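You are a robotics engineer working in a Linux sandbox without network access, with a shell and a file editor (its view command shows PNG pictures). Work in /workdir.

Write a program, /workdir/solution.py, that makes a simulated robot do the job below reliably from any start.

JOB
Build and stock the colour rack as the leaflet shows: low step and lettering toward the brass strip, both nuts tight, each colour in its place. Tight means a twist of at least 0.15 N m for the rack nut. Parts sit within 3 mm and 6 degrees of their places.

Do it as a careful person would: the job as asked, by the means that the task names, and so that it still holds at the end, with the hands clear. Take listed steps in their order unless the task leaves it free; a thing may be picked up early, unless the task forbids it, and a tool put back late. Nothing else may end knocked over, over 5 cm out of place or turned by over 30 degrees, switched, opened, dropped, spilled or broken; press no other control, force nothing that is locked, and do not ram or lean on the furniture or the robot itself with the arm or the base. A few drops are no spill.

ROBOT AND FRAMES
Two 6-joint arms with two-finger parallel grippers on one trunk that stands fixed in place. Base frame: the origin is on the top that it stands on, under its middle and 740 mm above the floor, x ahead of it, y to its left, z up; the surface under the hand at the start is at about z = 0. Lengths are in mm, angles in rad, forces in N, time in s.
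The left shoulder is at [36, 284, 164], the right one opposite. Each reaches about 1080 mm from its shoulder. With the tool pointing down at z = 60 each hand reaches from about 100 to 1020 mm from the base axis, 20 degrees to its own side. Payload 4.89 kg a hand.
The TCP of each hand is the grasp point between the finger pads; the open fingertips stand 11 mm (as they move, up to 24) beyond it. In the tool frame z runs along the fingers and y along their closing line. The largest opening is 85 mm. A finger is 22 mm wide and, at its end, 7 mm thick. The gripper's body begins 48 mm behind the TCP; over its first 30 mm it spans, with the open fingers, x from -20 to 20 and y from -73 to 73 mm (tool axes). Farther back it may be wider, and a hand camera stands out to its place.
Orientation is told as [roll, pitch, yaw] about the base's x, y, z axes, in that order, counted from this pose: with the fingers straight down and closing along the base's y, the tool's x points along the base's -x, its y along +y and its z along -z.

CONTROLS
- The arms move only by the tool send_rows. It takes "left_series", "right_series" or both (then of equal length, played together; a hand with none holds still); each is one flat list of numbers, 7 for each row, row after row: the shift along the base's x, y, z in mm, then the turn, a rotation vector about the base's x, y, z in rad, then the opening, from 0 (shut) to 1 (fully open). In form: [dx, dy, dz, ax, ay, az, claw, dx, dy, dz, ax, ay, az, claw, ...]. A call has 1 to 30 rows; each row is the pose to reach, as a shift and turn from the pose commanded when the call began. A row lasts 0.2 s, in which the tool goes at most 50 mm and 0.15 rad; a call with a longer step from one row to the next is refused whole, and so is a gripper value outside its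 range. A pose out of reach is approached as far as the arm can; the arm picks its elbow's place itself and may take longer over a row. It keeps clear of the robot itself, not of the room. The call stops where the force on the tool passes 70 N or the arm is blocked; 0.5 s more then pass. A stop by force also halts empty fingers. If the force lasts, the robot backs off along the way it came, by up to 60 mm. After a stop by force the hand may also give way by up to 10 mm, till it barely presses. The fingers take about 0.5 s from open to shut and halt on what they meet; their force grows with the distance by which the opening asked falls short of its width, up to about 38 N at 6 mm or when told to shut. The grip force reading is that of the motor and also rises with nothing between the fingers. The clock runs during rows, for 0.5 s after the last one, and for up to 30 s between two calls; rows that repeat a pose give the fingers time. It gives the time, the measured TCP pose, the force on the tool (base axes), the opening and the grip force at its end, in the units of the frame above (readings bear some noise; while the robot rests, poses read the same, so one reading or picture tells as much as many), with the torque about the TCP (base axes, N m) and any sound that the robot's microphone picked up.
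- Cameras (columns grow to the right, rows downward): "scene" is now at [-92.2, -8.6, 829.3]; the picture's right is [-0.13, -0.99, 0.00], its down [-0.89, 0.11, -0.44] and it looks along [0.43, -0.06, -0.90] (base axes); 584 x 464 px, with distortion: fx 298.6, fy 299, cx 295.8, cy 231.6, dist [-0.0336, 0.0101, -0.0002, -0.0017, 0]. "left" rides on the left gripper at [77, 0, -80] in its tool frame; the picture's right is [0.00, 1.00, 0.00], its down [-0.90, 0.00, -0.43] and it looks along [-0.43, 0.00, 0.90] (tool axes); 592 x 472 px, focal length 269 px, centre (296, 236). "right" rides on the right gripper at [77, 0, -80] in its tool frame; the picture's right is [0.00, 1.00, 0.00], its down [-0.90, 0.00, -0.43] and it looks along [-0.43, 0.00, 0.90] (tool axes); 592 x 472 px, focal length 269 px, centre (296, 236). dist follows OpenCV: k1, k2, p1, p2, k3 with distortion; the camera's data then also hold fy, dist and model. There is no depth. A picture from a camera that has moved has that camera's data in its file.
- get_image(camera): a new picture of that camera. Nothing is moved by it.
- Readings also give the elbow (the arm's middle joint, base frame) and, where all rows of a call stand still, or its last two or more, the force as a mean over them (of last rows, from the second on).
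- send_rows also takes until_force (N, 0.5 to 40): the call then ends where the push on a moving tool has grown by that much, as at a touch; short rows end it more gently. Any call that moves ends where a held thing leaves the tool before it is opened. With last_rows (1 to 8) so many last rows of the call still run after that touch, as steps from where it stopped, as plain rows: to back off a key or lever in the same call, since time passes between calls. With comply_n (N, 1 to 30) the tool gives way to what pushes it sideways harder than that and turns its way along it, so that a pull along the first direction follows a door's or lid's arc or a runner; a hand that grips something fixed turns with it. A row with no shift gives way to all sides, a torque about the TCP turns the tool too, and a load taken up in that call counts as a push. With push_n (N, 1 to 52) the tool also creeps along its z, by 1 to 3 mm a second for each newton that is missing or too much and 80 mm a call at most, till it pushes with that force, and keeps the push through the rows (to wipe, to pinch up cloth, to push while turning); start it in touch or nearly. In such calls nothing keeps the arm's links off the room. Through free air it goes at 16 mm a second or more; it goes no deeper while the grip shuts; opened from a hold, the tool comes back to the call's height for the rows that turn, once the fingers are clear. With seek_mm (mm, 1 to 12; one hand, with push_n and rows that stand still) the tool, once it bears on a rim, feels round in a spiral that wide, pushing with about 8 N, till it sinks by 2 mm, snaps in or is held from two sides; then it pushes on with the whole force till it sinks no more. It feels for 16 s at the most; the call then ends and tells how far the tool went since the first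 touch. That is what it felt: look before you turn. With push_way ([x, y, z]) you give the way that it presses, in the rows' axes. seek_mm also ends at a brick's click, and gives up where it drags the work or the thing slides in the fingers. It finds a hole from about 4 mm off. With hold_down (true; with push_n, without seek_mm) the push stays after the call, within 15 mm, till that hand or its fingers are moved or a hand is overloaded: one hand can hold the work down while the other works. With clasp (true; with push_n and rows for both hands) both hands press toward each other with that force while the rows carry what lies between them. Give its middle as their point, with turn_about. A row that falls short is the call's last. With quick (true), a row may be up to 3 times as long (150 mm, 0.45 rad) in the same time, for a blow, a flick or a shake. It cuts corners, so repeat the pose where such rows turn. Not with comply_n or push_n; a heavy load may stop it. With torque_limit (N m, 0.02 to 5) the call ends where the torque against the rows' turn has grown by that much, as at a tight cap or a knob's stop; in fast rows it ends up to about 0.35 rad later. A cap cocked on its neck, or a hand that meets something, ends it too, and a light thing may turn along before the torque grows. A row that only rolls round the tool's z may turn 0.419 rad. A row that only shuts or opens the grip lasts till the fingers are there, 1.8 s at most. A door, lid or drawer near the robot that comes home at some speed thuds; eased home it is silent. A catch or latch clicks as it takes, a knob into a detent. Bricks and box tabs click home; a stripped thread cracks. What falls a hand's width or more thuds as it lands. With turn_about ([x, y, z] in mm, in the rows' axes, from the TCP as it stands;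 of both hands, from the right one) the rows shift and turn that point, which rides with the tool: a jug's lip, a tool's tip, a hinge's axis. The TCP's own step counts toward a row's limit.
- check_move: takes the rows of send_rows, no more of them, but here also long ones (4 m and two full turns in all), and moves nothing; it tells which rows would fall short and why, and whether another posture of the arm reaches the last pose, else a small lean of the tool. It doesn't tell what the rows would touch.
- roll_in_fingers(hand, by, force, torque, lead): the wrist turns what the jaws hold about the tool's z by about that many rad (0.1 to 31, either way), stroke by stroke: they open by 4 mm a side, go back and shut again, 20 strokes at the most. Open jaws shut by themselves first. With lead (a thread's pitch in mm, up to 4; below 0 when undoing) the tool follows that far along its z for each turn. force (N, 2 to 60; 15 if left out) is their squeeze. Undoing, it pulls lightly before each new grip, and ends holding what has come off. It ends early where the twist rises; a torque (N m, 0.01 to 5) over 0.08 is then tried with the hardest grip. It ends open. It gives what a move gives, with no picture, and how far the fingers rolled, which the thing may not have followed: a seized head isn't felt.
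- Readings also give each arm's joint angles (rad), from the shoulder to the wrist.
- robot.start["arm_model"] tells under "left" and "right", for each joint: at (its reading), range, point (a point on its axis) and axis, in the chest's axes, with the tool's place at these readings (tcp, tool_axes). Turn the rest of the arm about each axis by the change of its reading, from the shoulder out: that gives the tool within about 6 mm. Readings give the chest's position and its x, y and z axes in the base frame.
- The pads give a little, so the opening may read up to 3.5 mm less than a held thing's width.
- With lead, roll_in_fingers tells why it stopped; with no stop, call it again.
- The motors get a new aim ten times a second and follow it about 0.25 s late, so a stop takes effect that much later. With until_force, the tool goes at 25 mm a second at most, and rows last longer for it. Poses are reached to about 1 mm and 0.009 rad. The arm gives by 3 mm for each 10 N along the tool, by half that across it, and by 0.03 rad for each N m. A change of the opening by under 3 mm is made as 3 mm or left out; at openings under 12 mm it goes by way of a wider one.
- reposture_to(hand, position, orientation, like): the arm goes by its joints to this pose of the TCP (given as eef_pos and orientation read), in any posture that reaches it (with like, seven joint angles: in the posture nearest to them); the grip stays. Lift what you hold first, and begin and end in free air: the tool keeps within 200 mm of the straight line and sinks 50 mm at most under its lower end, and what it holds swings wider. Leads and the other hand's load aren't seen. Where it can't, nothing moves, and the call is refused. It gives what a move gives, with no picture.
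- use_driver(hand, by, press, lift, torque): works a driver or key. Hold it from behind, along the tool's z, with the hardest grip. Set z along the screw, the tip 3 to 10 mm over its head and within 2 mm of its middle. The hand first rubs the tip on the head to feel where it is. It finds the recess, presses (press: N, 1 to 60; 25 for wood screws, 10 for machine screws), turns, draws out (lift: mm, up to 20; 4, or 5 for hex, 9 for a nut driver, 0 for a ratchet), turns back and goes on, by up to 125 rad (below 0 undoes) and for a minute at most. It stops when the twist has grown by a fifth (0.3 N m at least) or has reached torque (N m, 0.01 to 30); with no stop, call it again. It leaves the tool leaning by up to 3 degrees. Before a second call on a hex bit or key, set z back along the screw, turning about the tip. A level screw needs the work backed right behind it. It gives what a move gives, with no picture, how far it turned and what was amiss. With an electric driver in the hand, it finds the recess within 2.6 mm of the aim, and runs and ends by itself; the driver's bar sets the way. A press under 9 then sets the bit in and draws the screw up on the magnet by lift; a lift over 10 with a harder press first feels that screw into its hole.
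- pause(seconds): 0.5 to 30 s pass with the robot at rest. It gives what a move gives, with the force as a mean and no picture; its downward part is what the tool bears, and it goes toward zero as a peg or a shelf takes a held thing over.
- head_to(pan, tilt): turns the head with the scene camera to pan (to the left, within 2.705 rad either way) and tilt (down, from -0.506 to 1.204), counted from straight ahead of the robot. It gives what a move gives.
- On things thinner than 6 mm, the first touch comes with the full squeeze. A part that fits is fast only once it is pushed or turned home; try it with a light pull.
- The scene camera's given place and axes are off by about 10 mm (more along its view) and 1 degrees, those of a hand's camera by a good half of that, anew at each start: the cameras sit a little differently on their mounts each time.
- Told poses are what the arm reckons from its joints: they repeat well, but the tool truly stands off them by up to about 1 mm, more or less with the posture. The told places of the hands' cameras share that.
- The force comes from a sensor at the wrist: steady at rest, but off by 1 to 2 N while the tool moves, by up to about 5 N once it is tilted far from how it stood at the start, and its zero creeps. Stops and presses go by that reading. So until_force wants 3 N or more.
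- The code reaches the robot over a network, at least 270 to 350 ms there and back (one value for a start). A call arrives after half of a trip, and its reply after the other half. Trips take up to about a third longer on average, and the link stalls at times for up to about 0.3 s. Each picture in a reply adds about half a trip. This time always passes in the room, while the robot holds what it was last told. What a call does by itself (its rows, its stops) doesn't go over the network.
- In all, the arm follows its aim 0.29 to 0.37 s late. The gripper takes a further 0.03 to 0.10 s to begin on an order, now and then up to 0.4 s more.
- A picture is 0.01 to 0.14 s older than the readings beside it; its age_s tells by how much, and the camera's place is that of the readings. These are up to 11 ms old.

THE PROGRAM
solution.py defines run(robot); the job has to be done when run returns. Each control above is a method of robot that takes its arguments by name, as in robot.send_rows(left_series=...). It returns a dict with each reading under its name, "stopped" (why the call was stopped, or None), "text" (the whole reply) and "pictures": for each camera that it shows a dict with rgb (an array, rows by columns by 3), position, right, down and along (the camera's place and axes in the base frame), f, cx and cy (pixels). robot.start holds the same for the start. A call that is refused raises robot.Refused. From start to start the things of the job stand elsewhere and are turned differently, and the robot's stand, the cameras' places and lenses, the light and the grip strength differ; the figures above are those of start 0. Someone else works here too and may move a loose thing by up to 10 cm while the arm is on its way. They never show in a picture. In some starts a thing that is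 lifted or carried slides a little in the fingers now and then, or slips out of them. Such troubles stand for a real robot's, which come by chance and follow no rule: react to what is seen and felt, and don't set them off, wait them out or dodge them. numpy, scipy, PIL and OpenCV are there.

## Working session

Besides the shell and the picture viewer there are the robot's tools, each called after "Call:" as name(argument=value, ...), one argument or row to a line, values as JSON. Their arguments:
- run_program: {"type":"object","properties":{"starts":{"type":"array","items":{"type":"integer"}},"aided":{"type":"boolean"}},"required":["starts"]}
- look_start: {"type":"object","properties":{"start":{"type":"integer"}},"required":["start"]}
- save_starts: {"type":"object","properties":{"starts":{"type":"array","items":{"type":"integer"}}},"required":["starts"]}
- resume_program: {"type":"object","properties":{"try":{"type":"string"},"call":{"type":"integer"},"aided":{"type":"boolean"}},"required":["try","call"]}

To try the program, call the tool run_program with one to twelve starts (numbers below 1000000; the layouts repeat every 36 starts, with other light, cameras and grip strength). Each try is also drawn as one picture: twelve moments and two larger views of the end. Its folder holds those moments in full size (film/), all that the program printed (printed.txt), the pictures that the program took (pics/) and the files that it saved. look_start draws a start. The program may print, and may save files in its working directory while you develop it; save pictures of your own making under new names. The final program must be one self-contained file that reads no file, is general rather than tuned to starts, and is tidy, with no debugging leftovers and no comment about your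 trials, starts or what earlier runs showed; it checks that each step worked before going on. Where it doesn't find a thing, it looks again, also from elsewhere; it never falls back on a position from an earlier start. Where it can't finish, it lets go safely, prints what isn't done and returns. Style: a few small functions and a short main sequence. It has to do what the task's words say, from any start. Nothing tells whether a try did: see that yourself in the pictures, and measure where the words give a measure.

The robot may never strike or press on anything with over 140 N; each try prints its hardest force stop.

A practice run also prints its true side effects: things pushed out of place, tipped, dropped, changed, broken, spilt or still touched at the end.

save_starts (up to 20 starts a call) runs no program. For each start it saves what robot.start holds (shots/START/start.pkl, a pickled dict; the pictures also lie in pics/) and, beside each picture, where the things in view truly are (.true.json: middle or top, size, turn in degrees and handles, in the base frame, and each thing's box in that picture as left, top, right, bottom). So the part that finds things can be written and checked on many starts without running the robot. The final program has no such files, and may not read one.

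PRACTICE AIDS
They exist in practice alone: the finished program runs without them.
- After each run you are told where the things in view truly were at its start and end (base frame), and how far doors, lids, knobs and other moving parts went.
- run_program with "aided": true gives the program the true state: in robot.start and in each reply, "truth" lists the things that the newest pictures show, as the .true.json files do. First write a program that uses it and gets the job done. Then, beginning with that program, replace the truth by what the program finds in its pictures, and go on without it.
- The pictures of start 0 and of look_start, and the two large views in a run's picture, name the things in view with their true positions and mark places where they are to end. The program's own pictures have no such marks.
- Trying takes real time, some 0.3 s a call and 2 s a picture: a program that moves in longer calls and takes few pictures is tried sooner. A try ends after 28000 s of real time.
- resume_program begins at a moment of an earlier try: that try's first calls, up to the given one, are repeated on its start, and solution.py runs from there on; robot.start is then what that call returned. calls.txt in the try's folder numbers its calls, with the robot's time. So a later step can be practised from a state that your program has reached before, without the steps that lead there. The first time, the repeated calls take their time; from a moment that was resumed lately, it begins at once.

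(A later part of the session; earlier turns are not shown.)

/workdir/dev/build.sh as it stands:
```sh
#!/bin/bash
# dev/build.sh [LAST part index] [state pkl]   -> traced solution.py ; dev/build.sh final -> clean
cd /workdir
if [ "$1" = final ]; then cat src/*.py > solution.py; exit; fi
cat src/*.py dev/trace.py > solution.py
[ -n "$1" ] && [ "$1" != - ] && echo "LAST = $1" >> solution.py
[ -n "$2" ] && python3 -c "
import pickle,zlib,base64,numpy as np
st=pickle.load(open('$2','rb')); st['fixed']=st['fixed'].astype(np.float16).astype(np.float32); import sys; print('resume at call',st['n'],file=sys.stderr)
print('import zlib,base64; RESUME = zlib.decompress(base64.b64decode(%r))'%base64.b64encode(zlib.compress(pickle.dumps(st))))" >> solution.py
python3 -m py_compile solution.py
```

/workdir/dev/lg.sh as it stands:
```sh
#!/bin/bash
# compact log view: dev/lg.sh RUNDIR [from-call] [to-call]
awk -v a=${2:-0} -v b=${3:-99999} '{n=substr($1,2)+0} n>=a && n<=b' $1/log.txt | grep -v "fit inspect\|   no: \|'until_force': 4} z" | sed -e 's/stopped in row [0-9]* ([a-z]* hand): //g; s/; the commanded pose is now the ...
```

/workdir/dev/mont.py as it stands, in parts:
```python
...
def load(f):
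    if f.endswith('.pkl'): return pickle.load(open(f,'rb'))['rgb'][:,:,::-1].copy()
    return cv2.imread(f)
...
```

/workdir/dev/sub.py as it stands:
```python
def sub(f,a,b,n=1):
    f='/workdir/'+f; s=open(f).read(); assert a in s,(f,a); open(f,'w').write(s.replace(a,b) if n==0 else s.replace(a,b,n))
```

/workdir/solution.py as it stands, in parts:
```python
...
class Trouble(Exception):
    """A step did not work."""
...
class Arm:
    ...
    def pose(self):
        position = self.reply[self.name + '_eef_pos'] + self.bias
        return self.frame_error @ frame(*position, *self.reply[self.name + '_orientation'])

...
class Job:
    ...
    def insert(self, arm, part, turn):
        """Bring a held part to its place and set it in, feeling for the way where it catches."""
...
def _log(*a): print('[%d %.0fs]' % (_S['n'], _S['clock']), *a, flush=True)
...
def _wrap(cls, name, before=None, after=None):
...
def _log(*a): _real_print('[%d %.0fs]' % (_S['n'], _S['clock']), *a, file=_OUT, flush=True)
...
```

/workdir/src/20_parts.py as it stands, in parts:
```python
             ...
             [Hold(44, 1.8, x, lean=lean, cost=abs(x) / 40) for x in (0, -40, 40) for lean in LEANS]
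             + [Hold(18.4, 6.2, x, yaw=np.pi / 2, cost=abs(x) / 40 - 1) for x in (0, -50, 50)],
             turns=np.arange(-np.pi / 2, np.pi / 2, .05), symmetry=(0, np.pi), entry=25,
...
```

View /workdir/tmp/m.png

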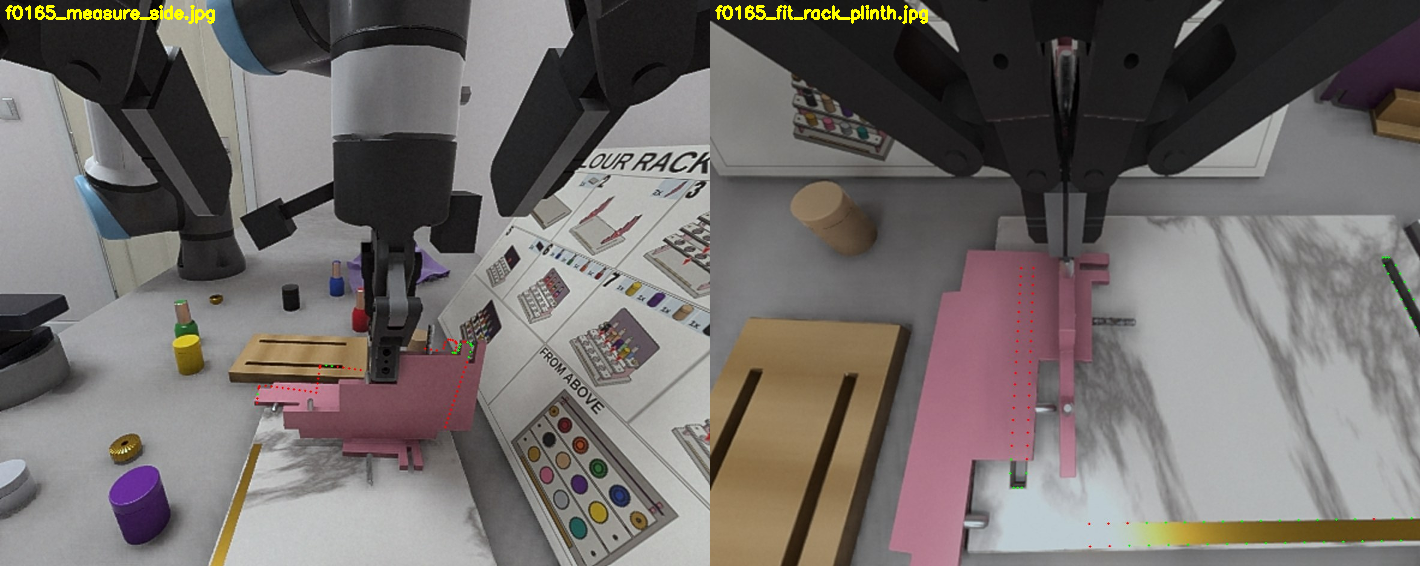

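```bash
cd /workdir && for r in 013_start1 017_start1; do echo $r; dev/lg.sh runs/$r | grep "====\|measure\|picked\|lower\|!!" | head -24; done; python3 - <<'E'
import pickle,glob
for f in sorted(glob.glob('/workdir/runs/017_start1/truth0[01]*'))[16:32]:
    t=pickle.load(open(f,'rb'))
    print(f[-8:],[(x['centre'],x['yaw'],x['tilt']) for x in t if 'side' in x['name']])
E
```

```text
013_start1
[72 131s] ==== part 0 side
[83 162s] picked, opening 6.0 F [0.2, -0.1, -1.4]
[90 174s] fit measure side right agree 0.76 [ 0.16 1.03 -1.03] [-0. -1. -0.]
[94 182s] lower: short 6.1 F [0.4, 0.6, -0.9]
[99 186s] fit measure side right agree 0.73 [-0.23 0.03 0.29] [-0. 2. 0.]
[105 197s] lower: short 7.7 F [0.1, 0.5, -0.8]
[116 224s] ==== part 1 side
[132 269s] picked, opening 6.0 F [0.0, 0.4, -0.7]
[140 290s] fit measure side left agree 0.79 [-0.01 -0.05 1.1 ] [-0. 2. -0.]
[146 302s] lower: short 0.8 F [-0.2, 0.3, 0.5]
[157 327s] ==== part 2 shelf
[168 344s] picked, opening 44.0 F [-0.4, 0.4, -1.0]
[171 351s] !! measure the rack is not where it was seen
017_start1
[72 132s] ==== part 0 side
[83 162s] picked, opening 6.0 F [-0.4, 0.1, -1.5]
[93 184s] fit measure side right agree 0.75 [ 1.02 0.74 -0. ] [-0. 5. -0.]
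[95 190s] lower: short -1.4 F [-0.4, 0.6, 2.3]
[101 199s] ==== part 1 side
[117 243s] picked, opening 6.0 F [-0.1, 0.4, -0.6]
[129 281s] fit measure side left agree 0.79 [ 0.53 -0.02 -1.38] [-0. 11. 0.]
[132 288s] lower: short 0.5 F [-0.3, 0.6, 0.9]
[138 297s] ==== part 2 shelf
[149 313s] picked, opening 44.0 F [-0.6, 0.2, -1.0]
[155 324s] fit measure shelf right agree 0.96 [-1.24 0.02 1.29] [0. 7. 2.]
[159 332s] lower: short 1.4 F [-0.2, 0.4, 0.8]
[165 342s] ==== part 3 shelf
[189 377s] picked, opening 44.0 F [0.1, 0.0, -0.9]
[195 388s] fit measure shelf right agree 0.91 [-0.13 0.04 1.1 ] [-0. 3. -1.]
[203 401s] lower: short 1.0 F [-0.6, 0.7, 0.4]
[209 411s] ==== part 4 shelf
[209 411s] !! plan it is out of reach
0057.pkl [([337.0, 75.0, 62.0], -93.0, 0), ([334.0, 23.0, 62.0], -93.0, 0)]
0060.pkl [([337.0, 75.0, 62.0], -93.0, 0), ([334.0, 23.0, 62.0], -93.0, 0)]
0063.pkl [([337.0, 75.0, 62.0], -93.0, 0), ([334.0, 23.0, 62.0], -93.0, 0)]
0066.pkl [([337.0, 75.0, 62.0], -93.0, 0), ([334.0, 23.0, 62.0], -93.0, 0)]
0069.pkl [([337.0, 75.0, 62.0], -93.0, 0), ([334.0, 23.0, 62.0], -93.0, 0)]
0072.pkl [([337.0, 75.0, 62.0], -93.0, 0), ([334.0, 23.0, 62.0], -93.0, 0)]
0076.pkl [([337.0, 75.0, 62.0], -93.0, 0), ([334.0, 23.0, 62.0], -93.0, 0)]
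0078.pkl [([337.0, 75.0, 62.0], -93.0, 0), ([334.0, 23.0, 62.0], -93.0, 0)]
0081.pkl [([337.0, 75.0, 62.0], -93.0, 0), ([334.0, 23.0, 62.0], -93.0, 0)]
0089.pkl [([337.0, 75.0, 62.0], -93.0, 0), ([406.0, -94.0, 103.0], -90.0, 0)]
0093.pkl [([337.0, 75.0, 62.0], -93.0, 0), ([406.0, -94.0, 103.0], -90.0, 0)]
0101.pkl [([337.0, 75.0, 62.0], -93.0, 0), ([404.0, -72.0, 64.0], -90.0, 0)]
0110.pkl [([337.0, 75.0, 62.0], -93.0, 0), ([404.0, -72.0, 64.0], -90.0, 0)]
0112.pkl [([337.0, 75.0, 62.0], -93.0, 0), ([404.0, -72.0, 64.0], -90.0, 0)]
0115.pkl [([337.0, 75.0, 62.0], -93.0, 0), ([404.0, -72.0, 64.0], -90.0, 0)]
0124.pkl [([405.0, -279.0, 101.0], -90.0, 1), ([404.0, -72.0, 64.0], -90.0, 0)]
```

```bash
cd /workdir && python3 - <<'E'
import sys; sys.path.insert(0,'dev')
from sub import sub
sub('src/20_parts.py',"cost=abs(x) / 40 - 1)","cost=abs(x) / 40 + 3)")
E
dev/build.sh 1 runs/021_start1/state00.pkl && cat >> solution.py <<'E'
def _peek(j, arm, tag):
    r = j.robot.get_image(camera=arm.name)
    _log('  peek', tag, 'hand', arm.pose[:3, 3], 'open', arm.opening, 'grip', arm.reply[arm.name + '_finger_force'], [(x['centre'], x['tilt']) for x in r['truth'] if 'side' in x['name']])
_wrap(Job, 'lift', None, lambda j, m, r, arm, part: _peek(j, arm, 'lifted'))
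_wrap(Job, 'measure', lambda j, arm, part: _peek(j, arm, 'arrived'))
def _stop(j, part): raise SystemExit
Job.look_for = lambda j, part: (_ for _ in ()).throw(Trouble('dev'))
E
```

```text
resume at call 75
```

Call:
resume_program(
  try="runs/021_start1",
  call=75,
  aided=true,
)

```text
start 1: the program ran to its end; ended at 164 s after 16 calls; force stops 0; side effects: none; picture: runs/023_start1/film.png
truly, at the start (base frame, mm): marble plinth middle [402.0, -186.0, 9.0], turned -90.0 degrees; stepped side middle [337.0, 75.0, 62.0], turned -93.0 degrees; stepped side middle [334.0, 23.0, 62.0], turned -93.0 degrees; rack shelf middle [368.0, -366.0, 6.0], turned 0.0 degrees; rack shelf middle [311.0, -442.0, 6.0], turned 0.0 degrees; rack shelf middle [379.0, -603.0, 6.0], turned -48.0 degrees; back board middle [596.0, -447.0, 69.0], turned -106.0 degrees; gold glitter pot middle [71.0, -116.0, 13.0], turned -180.0 degrees; pink glitter pot middle [148.0, -205.0, 13.0], turned -10.0 degrees; silver glitter pot middle [131.0, -136.0, 13.0], turned 127.0 degrees; teal glitter pot middle [271.0, -268.0, 13.0], turned 100.0 degrees; black powder jar middle [287.0, 215.0, 21.0], turned -153.0 degrees; beige powder jar middle [484.0, 53.0, 21.0], turned -5.0 degrees; purple powder jar middle [250.0, -153.0, 21.0], turned 171.0 degrees; yellow powder jar middle [193.0, 34.0, 21.0], turned 6.0 degrees; red lacquer bottle middle [411.0, 142.0, 34.0], turned -108.0 degrees
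truly, at the end (base frame, mm): marble plinth middle [402.0, -186.0, 9.0], turned -90.0 degrees; stepped side middle [337.0, 75.0, 62.0], turned -93.0 degrees; stepped side middle [381.0, -78.0, 21.0], turned -80.0 degrees; rack shelf middle [368.0, -366.0, 6.0], turned 0.0 degrees; rack shelf middle [311.0, -442.0, 6.0], turned 0.0 degrees; rack shelf middle [379.0, -603.0, 6.0], turned -48.0 degrees; back board middle [596.0, -447.0, 69.0], turned -106.0 degrees; gold glitter pot middle [71.0, -116.0, 13.0], turned -180.0 degrees; pink glitter pot middle [148.0, -205.0, 13.0], turned -10.0 degrees; silver glitter pot middle [131.0, -136.0, 13.0], turned 127.0 degrees; teal glitter pot middle [271.0, -268.0, 13.0], turned 100.0 degrees; black powder jar middle [287.0, 215.0, 21.0], turned -153.0 degrees; beige powder jar middle [484.0, 53.0, 21.0], turned -5.0 degrees; purple powder jar middle [250.0, -153.0, 21.0], turned 171.0 degrees; yellow powder jar middle [193.0, 34.0, 21.0], turned 6.0 degrees; red lacquer bottle middle [411.0, 142.0, 34.0], turned -108.0 degrees
Not done: the side is not in the rack: dev
```

```bash
cd /workdir && W=220 dev/lg.sh runs/023_start1
```

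```text
[75 0s] ==== part 0 side
[78 142s] plan left hand [355.1 21.74 80.7 0. 0. -0.05] w 6 x 22 turn 0.00
[79 142s] fit side left agree 0.95 [-0.48 -0.21 0. ] [ 0. 0. -2.]
[81 145s] fit side left agree 0.83 [-0.21 -0.24 0. ] [0. 0. 0.]
[84 152s] picked, opening 6.0 F [0.3, 0.1, 0.5]
[87 156s] peek lifted hand [354.38 21.15 130.41] open 6.0 grip 26.5 [([337.0, 75.0, 62.0], 0), ([334.0, 23.0, 111.0], 0)]
[89 159s] send_rows {} z 113.1 F [0.1, 0.1, -0.3] open 0.0 the held thing left the tool {} 
[89 159s] !! travel the left hand did not arrive: the held thing left the tool
[91 163s] !! install the side is not in the rack: dev
```

```bash
cd /workdir; wc -l src/*.py; cat dev/build.sh
```

```text
  116 src/10_geometry.py
  217 src/20_parts.py
  224 src/30_vision.py
  148 src/40_world.py
  151 src/50_arm.py
  393 src/60_job.py
 1249 total
#!/bin/bash
# dev/build.sh [LAST part index] [state pkl]   -> traced solution.py ; dev/build.sh final -> clean
cd /workdir
if [ "$1" = final ]; then cat src/*.py > solution.py; exit; fi
cat src/*.py dev/trace.py > solution.py
[ -n "$1" ] && [ "$1" != - ] && echo "LAST = $1" >> solution.py
[ -n "$2" ] && python3 -c "
import pickle,zlib,base64,numpy as np
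st=pickle.load(open('$2','rb')); st['fixed']=st['fixed'].astype(np.float16).astype(np.float32); import sys; print('resume at call',st['n'],file=sys.stderr)
print('import zlib,base64; RESUME = zlib.decompress(base64.b64decode(%r))'%base64.b64encode(zlib.compress(pickle.dumps(st))))" >> solution.py
python3 -m py_compile solution.py
```

```bash
cd /workdir; cat src/10_geometry.py src/20_parts.py
```

```text
"""Builds the colour rack and stocks it as its leaflet shows.

Lengths are in mm and angles in rad. A pose is a 4 x 4 matrix in the base frame. A hand's frame sits at its TCP,
with y along the closing line and z up while the fingers point down. The rack's frame sits under the middle of the
plinth, with x from the brass strip toward the back board.
"""
import colorsys
from dataclasses import dataclass, field
from itertools import product
from typing import Callable, Sequence

import cv2
import numpy as np
from scipy.optimize import least_squares, linear_sum_assignment
from scipy.spatial.transform import Rotation


class Trouble(Exception):
    """A step did not work."""


# ---------------------------------------------------------------- geometry

X, Y, Z, ROLL, PITCH, YAW = range(6)


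def frame(x=0., y=0., z=0., roll=0., pitch=0., yaw=0.):
    pose = np.eye(4)
    pose[:3, :3] = Rotation.from_euler('xyz', [roll, pitch, yaw]).as_matrix()
    pose[:3, 3] = x, y, z
    return pose


def coords(pose):
    return np.r_[pose[:3, 3], Rotation.from_matrix(pose[:3, :3]).as_euler('xyz')]


def inv(pose):
    return np.linalg.inv(pose)


def apply(pose, points):
    return np.asarray(points, float) @ pose[:3, :3].T + pose[:3, 3]


def raised(pose, height):
    return frame(z=height) @ pose


def wrap(angle):
    return (angle + np.pi) % (2 * np.pi) - np.pi


def unit(vectors):
    return vectors / np.maximum(np.linalg.norm(vectors, axis=-1, keepdims=True), 1e-9)


def gap(a, b):
    """Level distance between two poses."""
    return float(np.linalg.norm(a[:2, 3] - b[:2, 3]))


def ring(radius, z, count=24, x=0., y=0.):
    angles = np.linspace(0, 2 * np.pi, count, endpoint=False)
    return np.column_stack([x + radius * np.cos(angles), y + radius * np.sin(angles), np.full(count, z)])


def corners(box):
    return np.array(list(product(*box)), float)


def skin(boxes, pitch=5.):
    """Points spread over the faces of boxes, each given as its ranges in x, y and z."""
    points = []
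    for box in boxes:
        axes = [np.linspace(low, high, int(abs(high - low) / pitch) + 2) for low, high in box]
        grid = np.stack(np.meshgrid(*axes), -1).reshape(-1, 3)
        points.append(grid[((grid == [a[0] for a in axes]) | (grid == [a[-1] for a in axes])).any(1)])
    return np.vstack(points)


def clearance(boxes, pose, points):
    """The least distance of points from boxes that stand at a pose."""
    local = apply(inv(pose), points)
    ranges = np.array(boxes, float)
    local = local[((local > ranges[:, :, 0].min(0) - 40) & (local < ranges[:, :, 1].max(0) + 40)).all(1)]
    outside = np.maximum(np.maximum(ranges[:, None, :, 0] - local, local - ranges[:, None, :, 1]), 0)
    return float(np.sqrt((outside ** 2).sum(2).min(initial=40 ** 2)))


def hidden_by(box, eye, points, margin=1.):
    """Which points a box hides from an eye."""
    ends = (np.array(box).T + [[-margin], [margin]] - eye)[:, None] / (points - eye + 1e-9)
    enter, leave = ends.min(0).max(1), ends.max(0).min(1)
    return (enter < np.minimum(leave, 1)) & (leave > 0)


def line(start, goal, stride=42.):
    """Poses along a straight line."""
    turn = Rotation.from_matrix(start[:3, :3].T @ goal[:3, :3]).as_rotvec()
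    shift = goal[:3, 3] - start[:3, 3]
    count = int(max(np.linalg.norm(shift) / stride, np.linalg.norm(turn) / .13)) + 1
    poses = [frame(*shift * k / count) @ start for k in range(1, count + 1)]
    for k, pose in enumerate(poses, 1):
        pose[:3, :3] = start[:3, :3] @ Rotation.from_rotvec(turn * k / count).as_matrix()
    return poses


def level(pose, z=0.):
    return frame(*pose[:2, 3], z, yaw=heading(pose))


def heading(pose):
    return float(np.arctan2(pose[1, 0], pose[0, 0]))


# ---------------------------------------------------------------- shapes
# A shape gives, for an eye in its frame, groups of edge samples: a colour, the points, the way along the edge and
# the way out of the coloured area.

def edge(colour, start, end, out, pitch=5.):
    start, end = np.array(start, float), np.array(end, float)
    count = max(3, int(np.linalg.norm(end - start) / pitch))
    points = np.linspace(start, end, count + 2)[1:-1]
    return colour, points, np.tile(unit(end - start), (count, 1)), np.tile(out, (count, 1))


def rectangle(colour, xs, ys, z, pitch=6.):
    return ([edge(colour, (xs[0], y, z), (xs[1], y, z), (0, way, 0), pitch) for y, way in zip(ys, (-1, 1))]
            + [edge(colour, (x, ys[0], z), (x, ys[1], z), (way, 0, 0), pitch) for x, way in zip(xs, (-1, 1))])


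def circle(colour, radius, z, x=0., count=24):
    out = ring(1, 0, count)
    return colour, ring(radius, z, count, x), np.cross((0, 0, 1), out), out


def plate(colour, profile, half, eye):
    """The silhouette of an upright plate whose profile runs clockwise in x and z. A face that is seen nearly
    edge-on shows no colour and is left out."""
    points = np.insert(np.array(profile + profile[:1], float), 1, 0, axis=1)
    outs = np.cross(unit(np.diff(points, axis=0)), (0, 1, 0))
    facing = ((eye - points[:-1]) * outs).sum(1) > 0
    groups = []
    for start, end, out, rim in zip(points, points[1:], outs, facing):
        for way in np.array([(0, -1, 0), (0, 1, 0)]):
            face = eye @ way > half + .06 * np.linalg.norm(eye - (0, 0, 60))
            if face != rim:
                groups.append(edge(colour, start + half * way, end + half * way, out if face else way))
    for k in np.flatnonzero(facing != np.roll(facing, 1)):
        if np.cross(outs[k - 1], outs[k])[1] > 0:
            groups.append(edge(colour, points[k] - (0, half, 0), points[k] + (0, half, 0), outs[k - 1] + outs[k]))
    return groups


def drum(colour, radius, height, eye, lid=True):
    """The silhouette of an upright cylinder."""
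    facing = ring(1, 0, 48) @ eye > radius
    rims = [(circle(colour, radius, 0, count=48), facing & (eye[2] > 0))]
    if lid or not facing.any():
        rims.append((circle(colour, radius, height, count=48), ~facing))
    groups = [(colour, *(values[shown] for values in rim[1:])) for rim, shown in rims if shown.any()]
    if facing.any():
        for way in (-1, 1):
            angle = np.arctan2(eye[1], eye[0]) + way * np.arccos(radius / np.hypot(*eye[:2]))
            out = np.array([np.cos(angle), np.sin(angle), 0])
            groups.append(edge(colour, radius * out, radius * out + (0, 0, height), out, 3.))
    return groups


def moved_edges(groups, pose):
    return [(colour, apply(pose, points), along @ pose[:3, :3].T, out @ pose[:3, :3].T)
            for colour, points, along, out in groups]


def edge_probes(groups, offset=3., stride=2):
    """Pairs of points just inside and just outside edges."""
    return [(colour, (points - offset * out)[::stride], (points + offset * out)[::stride])
            for colour, points, _, out in groups]


def plate_probes(colour, spots, beyond):
    """Pairs of points in a plate and in the air, beside it and beyond its profile."""
    inner = np.insert(np.array(spots, float), 1, 0, axis=1)
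    return [(colour, inner, inner + shift) for shift in ((0, 14, 8), (0, -14, 8))] + [
        (colour, inner, np.insert(np.array(beyond, float), 1, 0, axis=1))]


def drum_probes(colour, radius, height):
    """Pairs of points in a cylinder and in the air round and above it."""
    return [(colour, ring(radius - 5, z, 8), ring(radius + 6, z, 8)) for z in (4, height - 4)] + [
        (colour, ring(5, height - 4, 8), ring(9, height + 12, 8))]


# ---------------------------------------------------------------- the parts

COLOURS = {'red': (356, .72), 'orange': (20, .78), 'green': (124, .56), 'blue': (226, .65),
           'black': (0, 0), 'beige': (31, .35), 'purple': (273, .66), 'yellow': (50, .83),
           'gold': (43, .72), 'pink': (333, .42), 'silver': (215, .09), 'teal': (180, .8),
           'brass': (42, .78), 'rose': (350, .38), 'plum': (303, .24)}
SIDE_Y, POCKETS = 114., (75., 25., -25., -75.)
STEPS = (-52.5, 38.), (-5.5, 66.), (41.5, 94.)
SIDE_PROFILE = [(-80, 16), (-80, 36), (-33, 36), (-33, 64), (14, 64), (14, 92), (61, 92), (61, 103), (68, 103),
                (68, 92), (73.2, 92), (73.2, 103), (80, 103), (80, 16), (52, 16), (52, 6.5), (-67, 6.5), (-67, 16)]
BOARD_HALF = [(114, 128), (120, 126.4), (124.4, 122), (126, 116), (126, 0), (117.6, 0), (117.6, 12), (110.4, 12),
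              (110.4, 0)]
BOARD_PROFILE = [(-x, z) for x, z in reversed(BOARD_HALF)] + BOARD_HALF
LEANS = 0, .25, -.25, .45, -.45, .65
ALL_ROUND = np.arange(16) * np.pi / 8


def tip_depth(opening):
    """How far the fingertips stand beyond the TCP."""
    return np.sqrt(57.15 ** 2 - (opening / 2 - 5.4) ** 2) - 32.4


class Hold:
    """A way to hold a part: the width between the pads, the height of the fingertips, and the hand's pose in the
    part's frame."""

    def __init__(self, width, tips, x=0., yaw=0., lean=0., cost=0.):
        self.width, self.tips, self.cost = width, tips, cost + 6 * abs(lean)
        height = tips + 11 * np.sin(abs(lean)) + 6 * np.cos(lean)
        self.pose = frame(x, 0, height, pitch=-lean, yaw=yaw) @ frame(z=tip_depth(width) - 6)


@dataclass(eq=False)
class Kind:
    """What is known of a kind of part."""
    name: str
    shape: Callable
    probes: list
    boxes: list
    holds: Sequence = ()
    turns: Sequence = (0.,)             # the yaws at which it may lie and look different
    symmetry: Sequence = (0.,)          # the yaws at which it looks the same
    entry: float = 6.                   # how far above its place it first meets the rack
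    play: Sequence = (2, 2, 0, 0, 0, 0)     # how far it may sit off its place, in each coordinate
    rest: float = 0.                    # the height of its frame before it is picked up
    stand: Sequence = ()                # boxes round the stand that it is taken from

    def __post_init__(self):
        self.round, self.top = len(self.turns) == 1, self.boxes[-1][2][1]
        self.points = skin(self.boxes) if not self.round else np.vstack(
            [ring(xs[1], z, 16) for xs, _, zs in self.boxes for z in np.linspace(*zs, 8)])
        self.stand_points = skin(self.stand) if self.stand else np.zeros((0, 3))


def plinth_edges(eye):
    slots = [group for y in (-SIDE_Y, SIDE_Y) for group in rectangle('dark', (-64.8, 56.8), (y - 3.8, y + 3.8), 18)]
    return slots + rectangle('brass', (-87, -79), (-90, 90), 18, 9.)


def pocket_edges(eye):
    return [circle('dark', 15.8, 11, x) for x in POCKETS]


def shelf_edges(eye):
    holes = [circle('dark', 3.3, 11, x, 8) for x in (-SIDE_Y, SIDE_Y)]
    rims = [rim for rim in rectangle('light', (-126, 126), (-22, 22), 11, 12.) if (eye - rim[1][0]) @ rim[3][0] < 0]
    return pocket_edges(eye) + holes + rims


def nut_edges(eye):
    return moved_edges(drum('brass', 11.1, 9, eye - (0, 0, 4.1)), frame(z=4.1)) + [circle('dark', 2.7, 13.1, count=16)]


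def container(colour, name, height, tips):
    return Kind(f'{colour} {name}', lambda eye: drum(colour, 15, height, eye), drum_probes(colour, 15, height),
                [((-15, 15), (-15, 15), (0, height))], [Hold(30, tips, lean=lean) for lean in LEANS],
                symmetry=ALL_ROUND)


def bottle(colour):
    return Kind(f'{colour} bottle', lambda eye: drum(colour, 15, 24, eye, lid=False) + [circle(colour, 7, 68)],
                drum_probes(colour, 15, 28), [((-15, 15), (-15, 15), (0, 35)), ((-9, 9), (-9, 9), (35, 68))],
                [Hold(17.5, 42, lean=lean) for lean in LEANS], symmetry=ALL_ROUND)


PLINTH = Kind('plinth', plinth_edges, edge_probes(plinth_edges(None)), [((-90, 90), (-135, 135), (0, 18))],
              turns=np.arange(-.5, .5, .03))
SIDE = Kind('side', lambda eye: plate('rose', SIDE_PROFILE, 3, eye),
            plate_probes('rose', [(-74, 30), (-45, 30), (-27, 58), (2, 58), (20, 86), (48, 86), (75, 86), (75, 58)],
                         [(-88, 30), (-45, 44), (-41, 58), (2, 72), (6, 86), (48, 102), (88, 86), (88, 58)]),
            [((-80, -33), (-3, 3), (6, 45)), ((-33, 14), (-3, 3), (6, 73)), ((14, 80), (-3, 3), (6, 103)),
             ((35, 40), (-3, 3), (103, 117))], [Hold(6, 56, x=22), Hold(6, 56, x=22, yaw=np.pi, cost=1)],
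            turns=np.arange(-np.pi, np.pi, .06), entry=10, play=(2, 2, 1, .01, .01, .02),
            stand=[((-84, 82), (-20, 20), (0, 16))])
SHELF = Kind('shelf', shelf_edges, edge_probes(pocket_edges(None), 4.), [((-126, 126), (-22, 22), (0, 11))],
             [Hold(44, 1.8, x, lean=lean, cost=abs(x) / 40) for x in (0, -40, 40) for lean in LEANS]
             + [Hold(18.4, 6.2, x, yaw=np.pi / 2, cost=abs(x) / 40 + 3) for x in (0, -50, 50)],
             turns=np.arange(-np.pi / 2, np.pi / 2, .05), symmetry=(0, np.pi), entry=25,
             play=(2, 2, 1, .01, .01, .02))
BOARD = Kind('back board', lambda eye: plate('plum', BOARD_PROFILE, 2, eye),
             plate_probes('plum', list(product((-119, 119), (40, 80))) + list(product(range(-100, 101, 40), [121])),
                          list(product((-135, 135), (40, 80))) + list(product(range(-100, 101, 40), [138]))),
             [((-126, 126), (-2, 2), (0, 128))], [Hold(4, 94), Hold(4, 94, yaw=np.pi)],
             turns=np.arange(-np.pi, 0, .04), entry=30, play=(2, 0, 1, .04, .01, .02), rest=5,
             stand=[((-80, 80), (-31, 31), (-5, 2)), ((-80, 80), (-14, 14), (2, 20))])
NUT = Kind('nut', nut_edges, drum_probes('brass', 11.1, 13), [((-11.5, 11.5), (-11.5, 11.5), (0, 13))],
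           [Hold(22.6, 3.5)], symmetry=ALL_ROUND, entry=14)
ROWS = [{colour: container(colour, 'pot', 26, 9) for colour in ('gold', 'pink', 'silver', 'teal')},
        {colour: container(colour, 'jar', 42, 18) for colour in ('black', 'beige', 'purple', 'yellow')},
        {colour: bottle(colour) for colour in ('red', 'orange', 'green', 'blue')}]

# The discs of the leaflet's plan, by row and from left to right, in a frame on the table under the plan's middle.
DISCS = np.array([[(9. * row, 19.1 * column, 42.4 + 15.4 * row) for column in (1.5, .5, -.5, -1.5)]
                  for row in (-1, 0, 1)])
LEAN = frame(pitch=-np.pi / 3)
BACKDROP = [((-24 + 15 * k, 140), (-112, 314), (26 * k, 26 * k + 26)) for k in range(11)] + [
    ((183, 190), (-800, 800), (0, 600))]
MAST = [((-45, 48), (-45, 45), (0, 90)), ((-110, 88), (-35, 35), (80, 135)), ((-110, 25), (-25, 25), (135, 700))]


def plan_edges(eye):
    return [group for disc in DISCS.reshape(-1, 3) for group in moved_edges([circle('ink', 6, 0, count=10)],
                                                                            frame(*disc) @ LEAN)]


def hand_boxes(opening):
    """Pads, finger links, palm, camera and body of a hand."""
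    pad, tip = opening / 2, -tip_depth(opening)
    finger = [((-11, 11), (pad, pad + 7.5), (tip, tip + 6)), ((-11, 11), (pad, pad + 13.5), (tip + 6, tip + 40)),
              ((-16, 16), (pad, pad + 33), (tip + 40, 50)), ((-20, 20), (0, max(67, pad + 33)), (50, 95))]
    mirrored = [(xs, (-ys[1], -ys[0]), zs) for xs, ys, zs in finger]
    return finger + mirrored + [((-99, 55), (-18, 18), (82, 125)), ((-48, 48), (-48, 48), (98, 300))]


def finger_edges(eye):
    return [group for y in (-43.1, 43.1) for group in (edge('dark', (-8, y, -11), (8, y, -11), (0, 0, -1), 2.),
                                                       edge('dark', (11.2, y, -7), (11.2, y, 24), (1, 0, 0), 3.))]
```

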